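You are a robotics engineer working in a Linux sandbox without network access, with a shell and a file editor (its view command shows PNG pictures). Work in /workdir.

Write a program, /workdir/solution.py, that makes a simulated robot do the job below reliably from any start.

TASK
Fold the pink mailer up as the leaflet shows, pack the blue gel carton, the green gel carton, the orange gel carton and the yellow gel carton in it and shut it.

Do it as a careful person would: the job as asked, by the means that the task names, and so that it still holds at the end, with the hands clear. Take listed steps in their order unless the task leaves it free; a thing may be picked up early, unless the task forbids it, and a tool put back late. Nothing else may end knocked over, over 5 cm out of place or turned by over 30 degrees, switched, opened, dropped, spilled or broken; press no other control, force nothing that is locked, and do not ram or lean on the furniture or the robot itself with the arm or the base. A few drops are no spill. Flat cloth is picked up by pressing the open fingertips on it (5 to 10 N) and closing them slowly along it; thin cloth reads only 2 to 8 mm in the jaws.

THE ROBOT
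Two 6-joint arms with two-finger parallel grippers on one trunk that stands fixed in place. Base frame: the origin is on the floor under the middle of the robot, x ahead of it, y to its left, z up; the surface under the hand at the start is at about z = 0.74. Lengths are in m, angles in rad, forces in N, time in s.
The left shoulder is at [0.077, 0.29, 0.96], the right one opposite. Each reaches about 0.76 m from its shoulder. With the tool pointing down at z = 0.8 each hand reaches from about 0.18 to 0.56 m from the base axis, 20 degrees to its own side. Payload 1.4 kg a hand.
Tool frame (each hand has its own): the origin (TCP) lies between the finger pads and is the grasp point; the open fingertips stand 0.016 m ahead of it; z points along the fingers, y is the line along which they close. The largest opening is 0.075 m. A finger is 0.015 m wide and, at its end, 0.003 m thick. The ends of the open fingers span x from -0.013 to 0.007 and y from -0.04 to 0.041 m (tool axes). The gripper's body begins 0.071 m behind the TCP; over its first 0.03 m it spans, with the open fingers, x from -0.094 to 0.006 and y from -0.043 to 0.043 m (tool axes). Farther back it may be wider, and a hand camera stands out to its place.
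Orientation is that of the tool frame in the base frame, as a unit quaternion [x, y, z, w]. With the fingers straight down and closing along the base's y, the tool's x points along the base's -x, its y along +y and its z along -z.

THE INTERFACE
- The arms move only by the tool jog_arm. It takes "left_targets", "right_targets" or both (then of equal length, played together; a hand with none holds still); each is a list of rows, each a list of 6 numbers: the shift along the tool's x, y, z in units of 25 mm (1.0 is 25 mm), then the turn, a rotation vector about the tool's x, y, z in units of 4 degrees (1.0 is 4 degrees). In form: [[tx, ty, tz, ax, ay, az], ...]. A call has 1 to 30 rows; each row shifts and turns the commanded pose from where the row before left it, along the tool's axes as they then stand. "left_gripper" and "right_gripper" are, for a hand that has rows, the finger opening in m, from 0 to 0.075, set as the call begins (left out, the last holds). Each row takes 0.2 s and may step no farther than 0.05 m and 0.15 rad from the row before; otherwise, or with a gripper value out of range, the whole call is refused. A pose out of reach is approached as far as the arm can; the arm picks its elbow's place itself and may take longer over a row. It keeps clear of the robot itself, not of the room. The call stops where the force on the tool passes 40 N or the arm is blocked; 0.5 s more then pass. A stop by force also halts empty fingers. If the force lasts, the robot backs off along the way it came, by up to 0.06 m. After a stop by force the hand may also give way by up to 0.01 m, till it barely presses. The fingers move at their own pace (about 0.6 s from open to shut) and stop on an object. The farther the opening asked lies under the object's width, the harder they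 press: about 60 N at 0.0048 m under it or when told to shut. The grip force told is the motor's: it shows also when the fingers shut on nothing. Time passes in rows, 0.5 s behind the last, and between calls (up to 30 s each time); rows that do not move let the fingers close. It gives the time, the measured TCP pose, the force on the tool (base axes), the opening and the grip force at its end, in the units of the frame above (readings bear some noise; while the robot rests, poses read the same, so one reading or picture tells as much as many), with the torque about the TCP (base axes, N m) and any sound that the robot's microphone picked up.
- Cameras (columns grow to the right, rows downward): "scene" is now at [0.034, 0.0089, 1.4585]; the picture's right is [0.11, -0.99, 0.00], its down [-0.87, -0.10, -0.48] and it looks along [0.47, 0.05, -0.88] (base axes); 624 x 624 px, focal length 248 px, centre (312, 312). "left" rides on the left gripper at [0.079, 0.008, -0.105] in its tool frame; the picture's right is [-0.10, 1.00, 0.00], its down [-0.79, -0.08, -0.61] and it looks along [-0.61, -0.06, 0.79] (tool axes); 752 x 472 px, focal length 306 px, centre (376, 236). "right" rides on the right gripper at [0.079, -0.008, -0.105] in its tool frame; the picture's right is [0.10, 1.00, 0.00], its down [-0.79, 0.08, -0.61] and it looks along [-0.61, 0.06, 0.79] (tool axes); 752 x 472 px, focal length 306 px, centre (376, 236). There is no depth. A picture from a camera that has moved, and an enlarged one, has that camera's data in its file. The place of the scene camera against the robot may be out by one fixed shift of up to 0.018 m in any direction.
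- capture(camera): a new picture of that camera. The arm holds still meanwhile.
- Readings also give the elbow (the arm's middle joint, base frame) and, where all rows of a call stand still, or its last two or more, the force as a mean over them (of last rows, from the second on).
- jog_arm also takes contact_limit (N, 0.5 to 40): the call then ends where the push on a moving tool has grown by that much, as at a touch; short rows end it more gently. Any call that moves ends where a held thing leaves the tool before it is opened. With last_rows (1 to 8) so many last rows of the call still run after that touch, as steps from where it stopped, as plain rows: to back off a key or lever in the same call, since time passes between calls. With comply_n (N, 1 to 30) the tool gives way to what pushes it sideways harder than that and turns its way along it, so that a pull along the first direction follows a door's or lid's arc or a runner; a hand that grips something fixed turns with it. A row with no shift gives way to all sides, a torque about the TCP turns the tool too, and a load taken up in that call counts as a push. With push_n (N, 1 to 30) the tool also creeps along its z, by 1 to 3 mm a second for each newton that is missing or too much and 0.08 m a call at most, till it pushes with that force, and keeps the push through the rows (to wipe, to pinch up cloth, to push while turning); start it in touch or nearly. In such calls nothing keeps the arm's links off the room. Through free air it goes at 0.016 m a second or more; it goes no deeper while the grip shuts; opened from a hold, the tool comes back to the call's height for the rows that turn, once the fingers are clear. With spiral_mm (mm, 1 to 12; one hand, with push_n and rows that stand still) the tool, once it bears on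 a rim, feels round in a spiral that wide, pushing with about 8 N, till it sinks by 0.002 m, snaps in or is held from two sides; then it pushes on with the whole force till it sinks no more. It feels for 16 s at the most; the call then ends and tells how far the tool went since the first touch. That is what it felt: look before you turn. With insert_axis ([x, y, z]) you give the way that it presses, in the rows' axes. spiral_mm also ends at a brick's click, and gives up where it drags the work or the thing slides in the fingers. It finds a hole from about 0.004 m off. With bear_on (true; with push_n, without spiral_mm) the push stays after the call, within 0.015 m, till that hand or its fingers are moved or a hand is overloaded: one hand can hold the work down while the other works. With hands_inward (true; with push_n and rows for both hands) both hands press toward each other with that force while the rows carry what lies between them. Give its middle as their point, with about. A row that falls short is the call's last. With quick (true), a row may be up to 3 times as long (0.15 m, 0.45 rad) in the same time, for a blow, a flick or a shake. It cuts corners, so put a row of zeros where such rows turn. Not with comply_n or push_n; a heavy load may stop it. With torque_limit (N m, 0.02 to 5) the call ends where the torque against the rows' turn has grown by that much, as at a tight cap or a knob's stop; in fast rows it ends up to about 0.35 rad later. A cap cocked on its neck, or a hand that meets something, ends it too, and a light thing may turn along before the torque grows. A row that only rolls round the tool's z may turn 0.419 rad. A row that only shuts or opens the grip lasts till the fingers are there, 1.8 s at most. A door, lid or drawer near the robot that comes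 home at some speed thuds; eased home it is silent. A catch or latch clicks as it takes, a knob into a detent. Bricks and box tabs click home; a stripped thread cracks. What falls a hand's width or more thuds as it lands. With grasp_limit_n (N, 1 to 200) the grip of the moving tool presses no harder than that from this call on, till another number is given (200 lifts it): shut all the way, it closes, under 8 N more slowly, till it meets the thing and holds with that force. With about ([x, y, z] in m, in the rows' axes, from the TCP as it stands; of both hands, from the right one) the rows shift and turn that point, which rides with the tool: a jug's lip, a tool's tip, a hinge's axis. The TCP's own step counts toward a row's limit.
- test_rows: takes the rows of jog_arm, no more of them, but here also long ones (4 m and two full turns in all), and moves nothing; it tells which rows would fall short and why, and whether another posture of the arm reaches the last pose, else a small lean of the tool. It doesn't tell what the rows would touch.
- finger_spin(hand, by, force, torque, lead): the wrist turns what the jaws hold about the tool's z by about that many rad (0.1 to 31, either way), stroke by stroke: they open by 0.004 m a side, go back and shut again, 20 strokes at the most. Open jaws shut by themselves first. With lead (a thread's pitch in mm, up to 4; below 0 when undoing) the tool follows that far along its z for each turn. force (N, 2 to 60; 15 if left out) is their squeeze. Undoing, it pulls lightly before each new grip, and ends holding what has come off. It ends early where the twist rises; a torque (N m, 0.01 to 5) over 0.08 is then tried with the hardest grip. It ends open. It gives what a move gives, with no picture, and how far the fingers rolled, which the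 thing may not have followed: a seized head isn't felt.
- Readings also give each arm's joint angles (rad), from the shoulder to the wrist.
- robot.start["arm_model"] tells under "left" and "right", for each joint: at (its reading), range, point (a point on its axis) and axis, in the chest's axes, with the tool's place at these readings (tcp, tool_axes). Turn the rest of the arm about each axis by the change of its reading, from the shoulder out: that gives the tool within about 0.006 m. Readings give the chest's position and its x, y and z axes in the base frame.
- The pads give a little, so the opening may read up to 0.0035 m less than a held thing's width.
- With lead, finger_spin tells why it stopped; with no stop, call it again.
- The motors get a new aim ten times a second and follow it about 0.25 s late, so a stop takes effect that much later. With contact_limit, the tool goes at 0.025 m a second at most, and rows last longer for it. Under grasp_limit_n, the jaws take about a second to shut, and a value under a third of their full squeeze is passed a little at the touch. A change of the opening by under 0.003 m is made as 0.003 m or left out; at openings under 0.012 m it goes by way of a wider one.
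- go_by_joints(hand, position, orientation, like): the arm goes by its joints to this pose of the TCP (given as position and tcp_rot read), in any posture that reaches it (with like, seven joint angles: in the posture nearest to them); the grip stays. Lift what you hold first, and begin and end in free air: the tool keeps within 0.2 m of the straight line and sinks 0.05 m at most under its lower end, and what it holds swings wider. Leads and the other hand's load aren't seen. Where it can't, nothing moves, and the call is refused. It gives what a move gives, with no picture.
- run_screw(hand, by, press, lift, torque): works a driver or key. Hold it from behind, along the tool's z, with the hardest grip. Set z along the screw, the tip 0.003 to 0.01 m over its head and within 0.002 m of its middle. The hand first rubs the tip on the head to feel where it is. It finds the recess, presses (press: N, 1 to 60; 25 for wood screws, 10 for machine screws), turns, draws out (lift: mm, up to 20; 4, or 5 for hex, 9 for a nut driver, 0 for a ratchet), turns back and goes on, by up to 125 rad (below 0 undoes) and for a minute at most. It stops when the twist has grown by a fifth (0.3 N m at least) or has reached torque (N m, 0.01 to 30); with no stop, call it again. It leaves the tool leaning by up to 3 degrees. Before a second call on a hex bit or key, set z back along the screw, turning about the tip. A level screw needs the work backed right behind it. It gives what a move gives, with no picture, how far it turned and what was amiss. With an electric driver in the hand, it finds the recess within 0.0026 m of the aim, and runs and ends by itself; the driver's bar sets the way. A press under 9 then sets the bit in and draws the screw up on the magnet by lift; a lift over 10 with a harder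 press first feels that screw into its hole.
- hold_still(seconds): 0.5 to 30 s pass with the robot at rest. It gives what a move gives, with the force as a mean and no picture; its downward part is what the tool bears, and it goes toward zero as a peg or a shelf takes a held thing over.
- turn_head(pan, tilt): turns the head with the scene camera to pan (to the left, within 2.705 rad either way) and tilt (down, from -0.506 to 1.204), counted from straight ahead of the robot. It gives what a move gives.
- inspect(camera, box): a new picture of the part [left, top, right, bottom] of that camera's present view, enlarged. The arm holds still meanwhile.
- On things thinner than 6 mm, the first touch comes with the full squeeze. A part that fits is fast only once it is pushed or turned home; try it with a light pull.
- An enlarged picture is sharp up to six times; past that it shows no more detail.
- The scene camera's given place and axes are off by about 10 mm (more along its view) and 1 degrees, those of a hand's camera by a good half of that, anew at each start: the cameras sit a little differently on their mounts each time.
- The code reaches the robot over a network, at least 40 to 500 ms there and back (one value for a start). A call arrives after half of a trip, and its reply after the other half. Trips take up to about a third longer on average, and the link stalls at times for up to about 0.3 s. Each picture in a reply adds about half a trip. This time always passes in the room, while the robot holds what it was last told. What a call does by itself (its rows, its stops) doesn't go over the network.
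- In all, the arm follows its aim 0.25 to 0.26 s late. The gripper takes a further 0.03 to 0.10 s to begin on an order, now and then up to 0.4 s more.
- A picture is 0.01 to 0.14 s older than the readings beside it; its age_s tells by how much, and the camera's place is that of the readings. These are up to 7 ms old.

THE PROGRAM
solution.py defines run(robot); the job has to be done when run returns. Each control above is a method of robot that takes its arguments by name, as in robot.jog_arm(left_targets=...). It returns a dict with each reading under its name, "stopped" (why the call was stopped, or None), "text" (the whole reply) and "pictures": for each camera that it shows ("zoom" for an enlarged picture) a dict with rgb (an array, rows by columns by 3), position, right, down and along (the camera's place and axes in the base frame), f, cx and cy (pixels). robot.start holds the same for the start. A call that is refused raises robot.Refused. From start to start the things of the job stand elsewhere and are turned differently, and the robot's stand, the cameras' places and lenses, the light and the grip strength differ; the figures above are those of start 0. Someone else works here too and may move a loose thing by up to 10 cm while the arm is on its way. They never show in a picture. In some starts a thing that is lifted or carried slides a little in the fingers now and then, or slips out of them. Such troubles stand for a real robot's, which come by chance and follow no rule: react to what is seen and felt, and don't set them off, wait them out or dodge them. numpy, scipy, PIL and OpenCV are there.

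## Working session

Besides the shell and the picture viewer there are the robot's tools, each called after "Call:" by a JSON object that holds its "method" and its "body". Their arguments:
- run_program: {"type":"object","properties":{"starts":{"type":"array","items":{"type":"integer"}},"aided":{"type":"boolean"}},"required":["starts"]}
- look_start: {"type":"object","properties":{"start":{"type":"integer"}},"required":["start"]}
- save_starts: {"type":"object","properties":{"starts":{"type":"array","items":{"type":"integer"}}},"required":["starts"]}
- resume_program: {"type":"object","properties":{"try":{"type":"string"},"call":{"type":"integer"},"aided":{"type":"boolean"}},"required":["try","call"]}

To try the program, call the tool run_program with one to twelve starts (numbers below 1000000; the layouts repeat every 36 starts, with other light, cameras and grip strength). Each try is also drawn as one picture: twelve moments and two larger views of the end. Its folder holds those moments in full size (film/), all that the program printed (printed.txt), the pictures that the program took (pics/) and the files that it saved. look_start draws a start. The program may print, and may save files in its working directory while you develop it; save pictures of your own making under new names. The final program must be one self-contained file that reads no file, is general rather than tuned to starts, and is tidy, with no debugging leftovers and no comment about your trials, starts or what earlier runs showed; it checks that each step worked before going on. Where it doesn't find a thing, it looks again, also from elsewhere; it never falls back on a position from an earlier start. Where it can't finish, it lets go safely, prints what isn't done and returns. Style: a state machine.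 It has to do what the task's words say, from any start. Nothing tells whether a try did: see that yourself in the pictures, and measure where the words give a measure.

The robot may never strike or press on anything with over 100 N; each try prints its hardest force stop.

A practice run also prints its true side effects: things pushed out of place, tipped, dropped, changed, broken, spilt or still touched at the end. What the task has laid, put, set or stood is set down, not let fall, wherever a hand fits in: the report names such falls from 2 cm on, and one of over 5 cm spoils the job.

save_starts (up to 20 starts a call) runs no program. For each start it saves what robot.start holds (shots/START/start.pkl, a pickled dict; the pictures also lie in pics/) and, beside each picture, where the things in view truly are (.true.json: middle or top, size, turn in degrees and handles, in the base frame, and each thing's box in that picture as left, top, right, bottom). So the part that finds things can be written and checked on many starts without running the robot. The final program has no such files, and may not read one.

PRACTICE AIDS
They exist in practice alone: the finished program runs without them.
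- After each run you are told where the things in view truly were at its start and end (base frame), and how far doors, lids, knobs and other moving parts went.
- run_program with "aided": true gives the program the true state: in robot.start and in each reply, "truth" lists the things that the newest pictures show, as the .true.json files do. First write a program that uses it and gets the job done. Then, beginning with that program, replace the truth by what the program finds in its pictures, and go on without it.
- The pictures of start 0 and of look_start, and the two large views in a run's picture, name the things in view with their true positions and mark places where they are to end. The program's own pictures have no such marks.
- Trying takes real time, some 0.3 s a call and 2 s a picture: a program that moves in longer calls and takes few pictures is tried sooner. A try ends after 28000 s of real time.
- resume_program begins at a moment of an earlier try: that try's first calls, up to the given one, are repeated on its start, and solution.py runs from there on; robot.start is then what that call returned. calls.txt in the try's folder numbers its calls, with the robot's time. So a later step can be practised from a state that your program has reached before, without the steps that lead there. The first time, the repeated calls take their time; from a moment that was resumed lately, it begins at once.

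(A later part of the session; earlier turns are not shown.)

View /tmp/a.png

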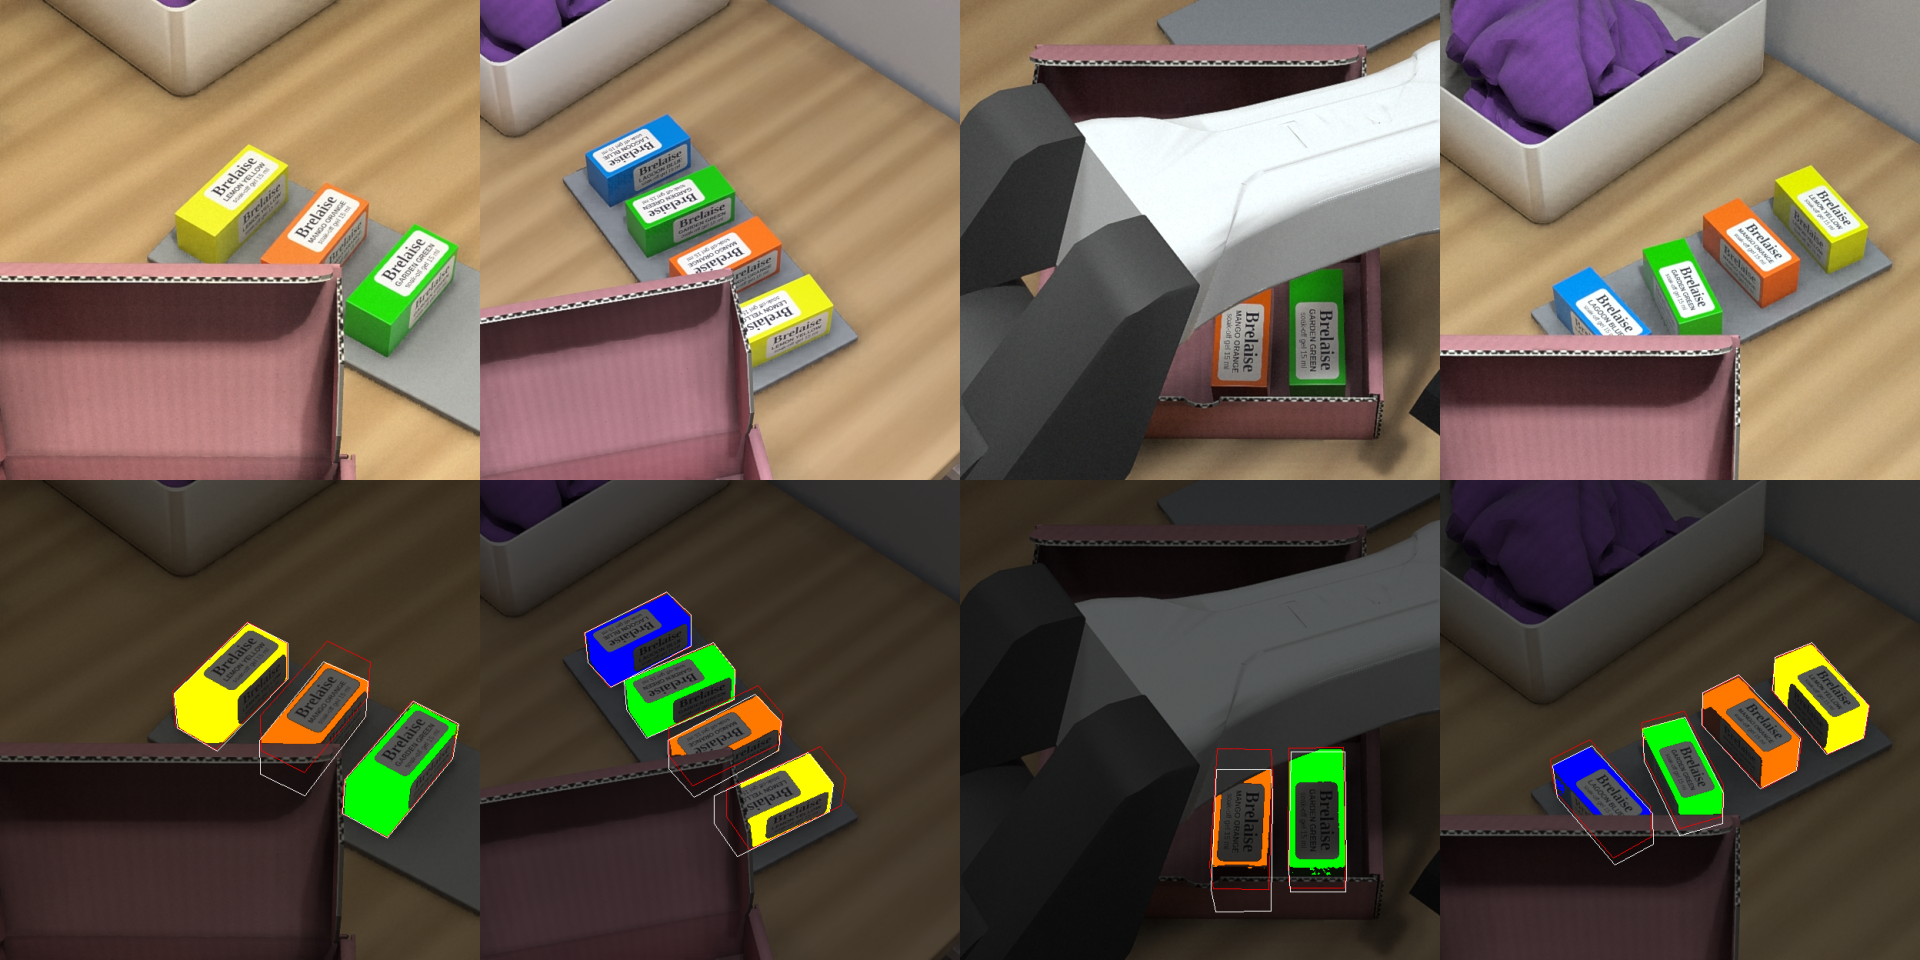

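```bash
cd /workdir && wc -l src/*.py exp/*.py && cat src/54_find_things.py
```

```text
    71 src/00_head.py
    68 src/10_kin.py
   112 src/20_card.py
   207 src/30_world.py
   157 src/35_tracks.py
   504 src/37_moves.py
   103 src/38_steps.py
   192 src/40_motion.py
   103 src/50_sight.py
   160 src/52_find_card.py
   102 src/53_follow.py
   199 src/54_find_things.py
   129 src/56_eyes.py
   241 src/58_planner.py
   342 src/60_hands.py
   353 src/70_job.py
    28 exp/a.py
     9 exp/b.py
    33 exp/c.py
    30 exp/cal1.py
    85 exp/common.py
   132 exp/lab.py
    65 exp/pry.py
    43 exp/pry1.py
     9 exp/pry2.py
    22 exp/t.py
    32 exp/t2.py
    21 exp/t2_head.py
     9 exp/t_head.py
     1 exp/x.py
  3562 total
# ---------------------------------------------------------------- finding the cartons and mapping the table

COLOURS = ['blue', 'green', 'orange', 'yellow']
CUBE = np.array([(x, y, z) for x in (-1, 1) for y in (-1, 1) for z in (-1, 1)], float)
COMPASS = np.c_[np.cos(np.arange(40) * np.pi / 20), np.sin(np.arange(40) * np.pi / 20)]
TRAY = np.array([290.0, 130.0, 8.0])


def box_corners(block):
    return block.middle + (CUBE * block.half) @ block.axes.T


def wood_colour(views, mailer):
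    """The red and the blue of the table round the flat mailer, as one camera shows them."""
    ring, samples = mailer.point('base', (EDGE_POINT + 20 * EDGE_NORMAL)[EDGE_IS_CUT]), []
    for view in views:
        pixels = view.pixels(ring)
        pixels = pixels[(view.at(view.open, pixels) > 0.99) & (view.at(view.light, pixels) < 5.45)]
        samples.append([view.at(view.red, pixels), view.at(view.blue, pixels)])
    return np.median(np.hstack(samples + [[[0.2] * 9, [-0.33] * 9]]), axis=1)


def colour_mask(view, wood, colour):
    red, blue = view.red - wood[0], view.blue - wood[1]
    return (view.open > 0) & {'blue': (red < -0.5) & (blue > 0.4),
                              'green': (red < -0.55) & (blue < -0.1),
                              'orange': (red > 0.12) & (blue < -0.1) & (red - blue > 0.34) | view.dazzled & (red > 0.09) & (blue < 0.1),
                              'yellow': (red > -0.42) & (red < -0.03) & (blue < -0.32)}[colour]


def colour_spot(view, mask):
    """The place over the table where most of a mask lies together, or None."""
    places = view.on_level(view.place + view.rays(np.argwhere(grown(mask, -1))[:, ::-1].astype(float)), TABLE + 30)
    distances = np.linalg.norm(places - view.place, axis=1)
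    areas = (distances < 1500) * (distances / view.focal) ** 2
    if areas.sum() < 40:
        return None
    tries = places[areas > 0][::1 + np.count_nonzero(areas) // 60]
    near = max((np.linalg.norm(places - place, axis=1) < 50 for place in tries), key=lambda near: areas @ near)
    return np.median(places[near], axis=0)


def carton_skin(count):
    """Points spread over the top and the sides of a carton, and the normal of each, as long as its share of the area."""
    a, b = combinations(*[(np.arange(count) + 0.5) / count * 2 - 1] * 2)
    normals = np.vstack([np.eye(3), -np.eye(2, 3)])
    points = [normal + np.outer(a, np.roll(abs(normal), 1)) + np.outer(b, np.roll(abs(normal), 2)) for normal in normals]
    return np.vstack(points) * CARTON / 2, np.repeat(normals * CARTON.prod() / CARTON / count ** 2, count ** 2, 0)


def find_carton(view, mask, level, known=None):
    """The carton on some level that covers most of a mask, or None. It stays as it was known unless the mask says otherwise."""
    spot, height = colour_spot(view, mask), level + CARTON[2] / 2
    if spot is None:
        return None
    distance = np.linalg.norm(spot - view.place)
    evidence = cv2.GaussianBlur(np.where(mask, 1, -0.15 * view.open).astype('f4'), (0, 0), 1.2 * view.focal / distance)

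    def worth(poses, count):
        """The area of the mask that cartons cover; the third number of a pose is the arc that its ends have gone."""
        points, normals = (part @ np.swapaxes(about(2, poses[:, 2] / 40), 1, 2) for part in carton_skin(count))
        points += np.c_[poses[:, :2], np.full(len(poses), height)][:, None]
        rays = view.place - points
        areas = np.maximum((rays * normals).sum(-1), 0) * distance ** 2 / np.linalg.norm(rays, axis=-1) ** 3
        covered = (areas * view.at(evidence, view.pixels(points))).sum(1)
        if not known:
            return covered
        change = ((poses[:, :2] - known.middle[:2]) ** 2).sum(1) + (40 * np.sin(poses[:, 2] / 40 - known.heading)) ** 2
        return covered - 260 * change / (change + 600)

    def refined(pose):
        step = 6.0
        while step > 0.5:
            poses = pose + step * np.c_[tuple(combinations(*[[0, -1, 1]] * 3))] @ about(2, pose[2] / 40).T
            best = worth(poses, 16).argmax()
            pose, step = poses[best], step * (0.97 if best else 0.5)
        return pose

    grid = np.c_[tuple(combinations(*(spot[:2, None] + np.arange(-48, 49, 8)), np.arange(12) * 40 * np.pi / 12))]
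    starts = list(grid[np.argsort(-worth(grid, 7))[:9:4]]) + ([np.r_[known.middle[:2], 40 * known.heading]] if known else [])
    poses = np.array([refined(pose) for pose in starts])
    worths = worth(poses, 16)
    x, y, arc = poses[worths.argmax()]
    return Block((x, y, height), CARTON, arc / 40) if worths.max() > -150 else None


def visible_share(view, mailer, block):
    """How much of a block's top is in sight."""
    points = block.middle + (np.stack(combinations([-0.8, 0, 0.8], [-0.7, 0, 0.7], [1]), 1) * block.half) @ block.axes.T
    return np.mean(view.at(view.open, view.pixels(points)) * (card_depth(mailer, view.place, points - view.place) > 1))


def tray_under(cartons):
    """The board on which the row of cartons lies at first."""
    middles = np.array([carton.middle[:2] for carton in cartons])
    along = np.linalg.svd(middles - middles.mean(0))[2][0]
    return Block((*middles.mean(0), TABLE + TRAY[2] / 2), TRAY, np.arctan2(along[1], along[0]))


class Table:
    """How far the table goes and what stands on it. Whatever hides it is taken to be as high as the view allows."""

    TOPS, LAYER = [15.0, 40.0, 70.0, 110.0, 160.0, 220.0, 300.0], 6.0

    def __init__(self):
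        self.tray, self.cartons = None, {}
        self.inside = np.full(Ground.SHAPE, 1e3)
        self.field = np.full((70,) + Ground.SHAPE, 1e3, 'f2')

    @property
    def blocks(self):
        return [block for block in (self.tray, *self.cartons.values()) if block]

    def holding(self, cartons):
        """The same table with other cartons on it."""
        table = copy.copy(self)
        table.cartons = cartons
        return table

    def survey(self, view, wood, mailer):
        red, blue, light, clear = view.from_above(view.red, view.blue, view.light, view.open)
        card = grown(Ground.fill(view.on_level(corners_of(mailer))), 3)
        known = card | grown(Ground.fill([view.on_level(box_corners(block)) for block in self.blocks]), 3)
        alike = (abs(red - wood[0]) < 0.15) & (abs(blue - wood[1]) < 0.12)
        glaring = (light > 5.35) & (blue < wood[1] + 0.3)
        slope = np.dot(np.stack(np.gradient(cv2.GaussianBlur(light, (0, 0), 0.7)), -1), (1, 1j))
        wooden, seen = (alike | glaring) & (abs(slope) < 0.036) & (clear > 0.99), grown(np.pad(clear[1:-1, 1:-1] > 0.99, 1), -4)
        bare = grown(grown(wooden | card, -2), 2) & ~self.floor(grown(grown(wooden & ~card, -2), 2), seen & ~grown(known, 1), slope, mailer)
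        parts = cv2.connectedComponents(bare.astype('u1'), connectivity=4)[1]
        bare = grown(parts == np.bincount(parts[card]).argmax(), 2)
        top = Ground.fill([Ground.POINTS[bare & ~grown(card & ~grown(card, -3), 2)]]) > 0
        self.inside = self.spread(~top) - self.spread(top)
        walls = self.wall_room(top, bare & seen)
        bare |= grown(grown(alike, -3), 4)
        heights = self.heights(view, ~grown(grown(bare | known | (clear < 0.99), 3), -3), self.inside > 14)
        spreads = [self.spread(heights > low) for low in [0.0] + self.TOPS[:-1]]
        for layer in range(len(self.field)):
            self.field[layer] = np.min([walls] + [np.hypot(spread, max(layer * self.LAYER - top, 0))
                                                  for spread, top in zip(spreads, self.TOPS)], axis=0)
        self.dbg = bare, top, heights  #DBG

    @staticmethod
    def floor(wooden, seen, slope, mailer):
        """The cells before the table's front edge: the longest straight rim that the large patches of wood have along the grain."""
        parts = cv2.connectedComponents(wooden.astype('u1'), connectivity=4)[1]
        sizes = np.bincount(parts.ravel(), wooden.ravel())
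        main = grown(grown((sizes > sizes.max() / 6)[parts], 2), -2)
        cells, rim, best = Ground.POINTS[main][::7], Ground.POINTS[main & ~grown(main, -1) & seen], (28, UP, np.inf)
        across = np.angle((slope ** 2)[grown(main, -4) & wooden].sum()) / 2 + np.pi
        for normal in about(2, across + np.arange(-12, 12.1, 0.5) * DEG)[:, :, 0] if len(rim) else ():
            lines = max(np.percentile(cells @ normal, 70), mailer.place @ normal + 80) + np.arange(0, 300, 2.0)
            lengths = np.exp(-((rim @ normal - lines[:, None]) / 4) ** 2).sum(1)
            best = max(best, (lengths.max(), normal, lines[lengths.argmax()]), key=lambda line: line[0])
        return Ground.POINTS @ best[1] > best[2] + 4

    @staticmethod
    def wall_room(top, bare):
        """The distance of each cell from those edges of the table that face away from the robot; walls may stand there."""
        rim = top & ~grown(top, -2)
        outline, edges, options = Ground.POINTS[rim], Ground.POINTS[rim & bare], []
        for angle in np.arange(0, 90, 0.5) * DEG:
            normals = about(2, angle + np.arange(4) * np.pi / 2)[:, :, 0]
            offsets = (outline @ normals.T).max(0)
            options.append((np.exp(-((edges @ normals.T - offsets + 4) / 7) ** 2).sum(), normals, offsets))
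        room = np.full(Ground.SHAPE, 1e3)
        for normal, offset in zip(*max(options, key=lambda option: option[0])[1:]):
            if min(offset - arm_base(side) @ normal for side in SIDES) > 300:
                room = np.minimum(room, offset - Ground.POINTS @ normal)
        return room

    @staticmethod
    def spread(mask):
        """The distance of each cell from a mask."""
        return np.minimum(Ground.CELL * cv2.distanceTransform((~mask).astype('u1'), cv2.DIST_L2, 5), 1e3)

    @staticmethod
    def heights(view, taken, top):
        """For each taken cell that lies on or behind the table, the height of the ray that ends where the free ones begin.

        No thing is taken to be over 150 high at its very rim.
        """
        foot, drop = view.place * (1, 1, 0), view.place[2] - TABLE
        heights, behind, going = np.zeros(Ground.SHAPE), top.copy(), taken.copy()
        for share in np.linspace(0.99, 0.55, 45):
            behind |= Ground.at(top, foot + (Ground.POINTS - foot) * share)
            heights[going] = drop * (1 - share)
            going &= Ground.at(taken, foot + (Ground.POINTS - foot) / share)
        return np.minimum(heights, 150 + 1.5 * Table.spread(~taken)) * behind

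    def room(self, balls):
        layer = np.clip((balls[..., 2] - TABLE) / self.LAYER, 0, len(self.field) - 1).astype(int)
        room = self.field[(layer, *Ground.index(balls))] - balls[..., 3]
        for block in self.blocks:
            room = np.minimum(room, block.room(balls))
        return room

    def support(self, points):
        """How far some points lie inside the table's edge."""
        return Ground.at(self.inside, points)
```

```bash
cd /workdir && cat src/70_job.py
```

```text
# ---------------------------------------------------------------- the job

MOST_TRIES, MOST_REPEATS, MOST_TROUBLES, MOST_DRAGS = 5, 8, 25, 7
HEAD_PANS = [0.0, 0.2, -0.2, 0.5, -0.5]
SQUEEZE_SHARES = [1.0, 0.75, 1.2, 0.6, 0.9]


class Job:
    """The state machine. Each state does a piece of the job, looks at what came of it and gives the next state."""

    def __init__(self, robot):
        self.robot, self.body = robot, Body(robot)
        self.eyes, self.hands, self.calibration = Eyes(self.body), Hands(self.body), Calibration(self.body.arms)
        self.tries, self.drags, self.seated, self.packed = Counter(), 0, set(), []
        self.hands.mailer, self.wary, self.mapped, self.upset = Mailer.lying(400, 0, 0), True, False, False
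        self.folds, self.changing, self.earlier = self.mailer.angles, {}, defaultdict(list)

    @property
    def mailer(self):
        return self.hands.mailer

    @property
    def table(self):
        return self.hands.table

    @property
    def degrees(self):
        return {name: angle / DEG for name, angle in self.mailer.angles.items()}

    def run(self):
        state, troubles = self.look_round, Counter()
        while state:
            try:
                self.recover()
                state = state()
            except (Trouble, self.robot.Refused) as trouble:
                troubles[str(trouble)] += 1
                print(f'Trouble in {state.__name__}: {trouble}')
                self.upset = True
                if isinstance(trouble, Impasse) or troubles[str(trouble)] > MOST_REPEATS or sum(troubles.values()) > MOST_TROUBLES:
                    return self.give_up(state)
        print('Done: the mailer is folded, packed and shut.')

    # ---- the states

    def look_round(self):
        """Find the flat mailer and the cartons, and map the table."""
        self.count('look round')
        for arm in self.body.arms:
            self.body.anchor(arm, arm.reading)
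            self.hands.go(arm, np.r_[arm.aim[0], PARKED[1:]])
            self.hands.park(arm)
        self.eyes.aim_head(HEAD_PANS[self.tries['look round'] - 1])
        self.hands.mailer = search_mailer(self.eyes.wide(), self.mailer, np.arange(0, 360, 4) * DEG)
        self.fit_scene_camera(self.eyes.close(corners_of(self.mailer), 45), 1.0)
        self.eyes.wood['scene'] = wood_colour([self.eyes.last.seen_from(*self.eyes.camera)], self.mailer)
        self.map_table()
        return self.calibrate

    def calibrate(self):
        """Let each hand's camera see the flat mailer, first where it lies and then where the work is to begin."""
        self.count('calibrate')
        first, shots = not self.calibration.guesses, []
        for arm in self.body.arms:
            arm.opening = 0.0
            scene = Scene(self.mailer, self.table, self.body.other(arm).balls())
            for q in survey_postures(scene, arm, self.mailer.point('base', EDGE_POINT[EDGE_IS_CUT][::2]), 5 if first else 8):
                self.hands.go(arm, q, 40.0)
                shots.append(self.eyes.hand(arm))
            self.hands.park(arm)
        view = self.eyes.close(corners_of(self.mailer), 45)
        self.check_unmoved(view)
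        aims = [arm.as_read(arm.aim) for arm in self.body.arms]
        self.hands.mailer = self.calibration.add(self.mailer, shots)
        for arm, aim in zip(self.body.arms, aims):
            arm.aim = arm.true(aim)
            self.eyes.wood[arm.name] = wood_colour((shot.view() for shot in shots if shot.arm is arm), self.mailer)
        self.fit_scene_camera(view, 1e-3)
        self.map_table()
        self.note_calibration()  #DBG
        if first:
            return self.bring_in
        return self.fold_walls if self.calibration.good_shots() >= 6 else self.calibrate

    def bring_in(self):
        """Slide the flat mailer to where its front wall can be folded."""
        flat, raised = self.mailer.angles, {**self.mailer.angles, **Step('pry front').outcome()}
        pry, fold = Step('pry front').choices(flat), Step('fold front').choices(raised)

        def cost_at(mailer):
            cost = plan_cost(best_plans(pry, mailer, self.table))
            return cost if cost > POOR_PLAN else max(cost, plan_cost(best_plans(fold, mailer.folded(raised), self.table)))

        remote = pose_distance(pose_of(self.mailer), HOME) > 220 and not self.drags
        return self.bring_in if self.improve_place(cost_at, cost_at(self.mailer) + remote, GOOD_PLAN) else self.calibrate

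    def fold_walls(self):
        return self.fold_walls if self.fold(wall_steps(self.degrees, self.tries, self.hands.tipped)) else self.fold_sides

    def fold_sides(self):
        return self.fold_sides if self.fold(side_steps(self.degrees, self.tries, self.seated)) else self.fold_lid

    def fold_lid(self):
        return self.fold_lid if self.fold(lid_steps(self.degrees, self.tries)) else self.pack

    def pack(self):
        """Pack one more carton, or bring one within reach."""
        self.find_cartons()
        if not self.table.cartons:
            return self.close

        def cost_at(mailer):
            return packing_cost(mailer, self.table, len(self.packed))

        if self.improve_place(cost_at, cost_at(self.mailer), 0.5, 30):
            return self.pack
        for last in (False, False, True):
            kind, colour, plan = carton_plan(self.mailer, self.table, len(self.packed))
            self.note_plan(f'{kind} {colour}', [plan])  #DBG
            if self.carton_lies_still(self.hands.approach(plan), colour) or last:
                break
            self.hands.clear()
        self.count(f'{kind} the {colour} carton')
        self.check_unmoved()
        self.move_carton(kind, colour, plan)
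        self.drags = 0
        self.look()
        return self.pack

    def close(self):
        """Shut the lid, and see that it stays shut."""
        slope = 180 - self.degrees['back'] - self.degrees['lid']
        if slope < 5:
            self.body.wait(10)
            self.look()
            return None if 180 - self.degrees['back'] - self.degrees['lid'] < 5 else self.close
        self.fold([Step('shut' if slope < 16 else 'close')])
        return self.close

    # ---- acting

    def count(self, act):
        self.tries[act] += 1
        if self.tries[act] > MOST_TRIES:
            raise Impasse(f'{act} did not work')

    def fold(self, steps):
        """Do one of some steps, or slide the mailer to where one can be done; tells whether there was any."""
        if not steps:
            return False
        options = {step: step.choices(self.mailer.angles) for step in steps}
        for step in steps:
            for work, _ in options[step]:
                work.shun(self.earlier[step])
        step, plans = min(((step, best_plans(options[step], self.mailer, self.table)) for step in steps), key=lambda each: plan_cost(each[1]))

        def cost_at(mailer):
            return plan_cost(best_plans([choice for each in steps[:2] for choice in options[each]], mailer, self.table))

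        if not self.improve_place(cost_at, plan_cost(plans), GOOD_PLAN * len(plans or [1])):
            if not plans:
                raise Impasse(f'no way to {step}')
            self.note_plan(step, plans)  #DBG
            self.hands.approach(plans[-1])
            self.check_unmoved()
            self.count(step)
            self.drags, self.changing = 0, step.outcome()
            self.earlier[step].append(plans[0])
            if self.hands.work(self.action(step), *plans):
                self.seated.add(step.side)
            self.look()
        return True

    def action(self, step):
        hands = self.hands
        if step.kind.startswith('pry'):
            return lambda plan: hands.pry(plan, SQUEEZE_SHARES[self.tries[step] - 1])
        if step.kind == 'curl side':
            return lambda plan: hands.overfold(plan, 35)
        return {'fold front': hands.overfold, 'raise back': hands.overfold, 'fold back': hands.overfold,
                'fold tuck': hands.overfold, 'roll first side': hands.roll, 'roll side': hands.roll, 'seat side': hands.roll,
                'press base': hands.press, 'close': hands.close}.get(step.kind, hands.stroke)

    def move_carton(self, kind, colour, plan):
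        """Draw a carton along or carry it, and note where it should then be."""
        cartons = self.table.cartons
        self.table.cartons = {other: snug(block) for other, block in cartons.items() if other != colour}
        try:
            if kind == 'rake':
                self.hands.rake(plan)
            else:
                self.hands.carry(plan, self.unmoved)
            if kind == 'pack':
                self.packed.append(colour)
                del cartons[colour]
            else:
                cartons[colour] = plan.track.facts['goal']
        finally:
            self.table.cartons = cartons

    def improve_place(self, cost_at, cost, good, most=80):
        """Slide the mailer toward a better place unless it lies well enough; tells whether it was moved."""
        if cost <= good * (1 + self.drags / 2) or self.drags >= MOST_DRAGS:
            return False
        route = Route(self.mailer, self.table, not self.packed)
        cell, least = route.find_place(cost_at, most)
        if not least < cost - 0.15:
            return False
        self.drags += 1
        plan, end = route.drag(cell)
        self.note_plan('drag to %s' % (pose_of(end) / (1, 1, DEG) + (0, 0, 90)).round(), [plan])  #DBG
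        self.hands.approach(plan)
        self.check_unmoved()
        self.hands.drag(plan, end)
        self.look()
        return True

    def recover(self):
        if self.upset:
            self.hands.let_go()
            if self.mapped:
                self.look()
            self.upset = False

    def give_up(self, state):
        with contextlib.suppress(Trouble, self.robot.Refused):
            self.hands.let_go()
            self.hands.clear()
        loose = [colour for colour in COLOURS if colour not in self.packed]
        print(f"Not done: stopped in {state.__name__}; the mailer is not shut; cartons not packed: {', '.join(loose) or 'none'}.")

    # ---- looking

    def fit_scene_camera(self, view, loose):
        self.hands.mailer, view, _, (good, bad) = fit_camera(self.mailer, view, (15, DEG), FAR_REACHES, loose)
        if good < 3 * bad or good < 100:
            raise Trouble('the flat mailer was not found')
        self.eyes.camera = view.place, view.axes

    def map_table(self):
        self.find_cartons()
        self.table.tray = tray_under(self.table.cartons.values())
        self.table.survey(self.eyes.last, self.eyes.wood['scene'], self.mailer)
        self.mapped = True

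    def look(self):
        """Take the hands away and see how the mailer is now."""
        self.hands.clear()
        self.hands.mailer, self.hands.tipped = self.follow()
        self.folds, self.changing = self.mailer.angles, {}

    def follow(self):
        """The mailer as the scene camera shows it, and whether it is tipped; where it isn't as thought, it is searched for."""
        expected, readings = self.mailer.folded({**self.folds, **self.changing}), []
        fixed = [name for side in self.seated for name in (*ear_names(side), *flap_names(side))]
        for reach in (0, 48, 180):
            guess = search_mailer(self.eyes.wide(), expected, np.arange(-reach, reach + 1, 4) * DEG) if reach else expected
            view = self.eyes.close([corners_of(guess), corners_of(guess.folded(self.folds))], 35)
            readings.append(read_mailer(view, np.r_[guess.place[:2], guess.heading], self.folds, guess.angles, fixed))
            mailer, tipped, doubt = min(readings, key=lambda reading: reading[2])
            self.trust = doubt  #DBG
            if doubt < (0.25 if reach < 180 else 0.45):
                return mailer, tipped
        raise Trouble('the mailer cannot be made out')

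    def unmoved(self, view=None):
        good, bad = agreement(self.hands.shape, view or self.eyes.close(corners_of(self.hands.shape), 30))
        self.note_check(good, bad)  #DBG
        wary, self.wary = self.wary, bad < 1.5 * good + 15
        return self.wary or not wary

    def check_unmoved(self, view=None):
        if not self.unmoved(view):
            raise Trouble('the mailer has been moved')

    def carton_lies_still(self, arm, colour):
        """See from nearby whether a carton lies where it was thought to; if it doesn't, find where it is."""
        known, found = self.table.cartons[colour], self.carton_in(self.eyes.hand(arm).view(), arm.name, colour)
        self.note_carton(known, found, colour)  #DBG
        if not found:
            self.hands.clear()
            self.find_cartons(colour)
            return False
        along, across, _ = abs((found.middle - known.middle) @ known.axes)
        if along < 12 and across < 5 and abs(np.sin(found.heading - known.heading)) < 0.17:
            return True
        self.table.cartons[colour] = found
        return False

    def find_cartons(self, doubted=None):
        """See which cartons are packed and where the others lie. One that the lid hides stays where it was last seen."""
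        wide, spots, seen = self.eyes.wide(), {}, {}
        for colour in COLOURS:
            pixels = colour_patch(wide, self.eyes.wood['scene'], colour)
            if pixels is not None and len(pixels):
                spots[colour] = wide.on_level(wide.place + wide.rays(np.median(pixels, axis=0)), TABLE + 30)
        while spots:
            first = next(iter(spots.values()))
            group = [colour for colour, spot in spots.items() if np.linalg.norm(spot - first) < 260]
            view = self.eyes.close([spots.pop(colour) for colour in group], 75)
            seen.update({colour: self.carton_in(view, 'scene', colour) for colour in group})
        cartons = {**{colour: packed_carton(self.mailer, place) for place, colour in enumerate(self.packed)}, **self.table.cartons}
        for colour in COLOURS:
            known, found = cartons.get(colour), seen.get(colour)
            hidden = known and colour != doubted and visible_share(wide, self.mailer, known) < 0.55
            if not hidden or found and np.linalg.norm(found.middle - known.middle) > 45:
                cartons[colour] = found or self.search_carton(colour, known)
        self.packed = []
        for place in range(len(COLOURS)):
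            here = [colour for colour, carton in cartons.items() if lies_at(self.mailer, carton, place)]
            if not here:
                break
            self.packed.append(here[0])
            del cartons[here[0]]
        self.table.cartons = cartons

    def search_carton(self, colour, known):
        """Look with the hands' cameras round the place where a carton was last seen."""
        self.count('finding the cartons')
        for arm in sorted(self.body.arms, key=lambda arm: -arm.side * known.middle[1]) if known else ():
            scene, found = Scene(self.mailer, self.table, self.body.other(arm).balls()), None
            for q in survey_postures(scene, arm, known.middle + np.pad(90 * COMPASS, ((0, 0), (0, 1))), 4):
                if not found:
                    self.hands.go(arm, q, 40.0)
                    found = self.carton_in(self.eyes.hand(arm).view(), arm.name, colour)
            self.hands.park(arm)
            if found:
                return found
        raise Trouble(f'the {colour} carton is not in sight')

    def carton_in(self, view, camera, colour):
        """A carton in a view, on the level of whatever it lies on; or None."""
        level, wood = TABLE + TRAY[2], self.eyes.wood.get(camera, self.eyes.wood['scene'])
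        for _ in range(2):
            carton, tried = find_carton(view, wood, colour, level, self.mailer), level
            if carton and self.table.tray and self.table.tray.room(np.r_[carton.middle[:2], TABLE, 0]) > 1:
                level = TABLE + BOARD * (self.mailer.distance('base', np.r_[carton.middle[:2], TABLE][None])[0] < 5)
            if level == tried:
                break
        return carton


def packed_carton(mailer, place):
    return Block(mailer.point('base', (CARTON_PLACES[place][0], 0, (BOARD + CARTON[2]) / 2)), CARTON, mailer.heading + np.pi / 2)


def lies_at(mailer, carton, place):
    u, v, _ = (carton.middle - mailer.place) @ mailer.axes
    return abs(u - 1.05 * CARTON_PLACES[place][0]) < 17 and abs(v) < 28 and abs(np.cos(carton.heading - mailer.heading)) < 0.3


def run(robot):
    Job(robot).run()
```

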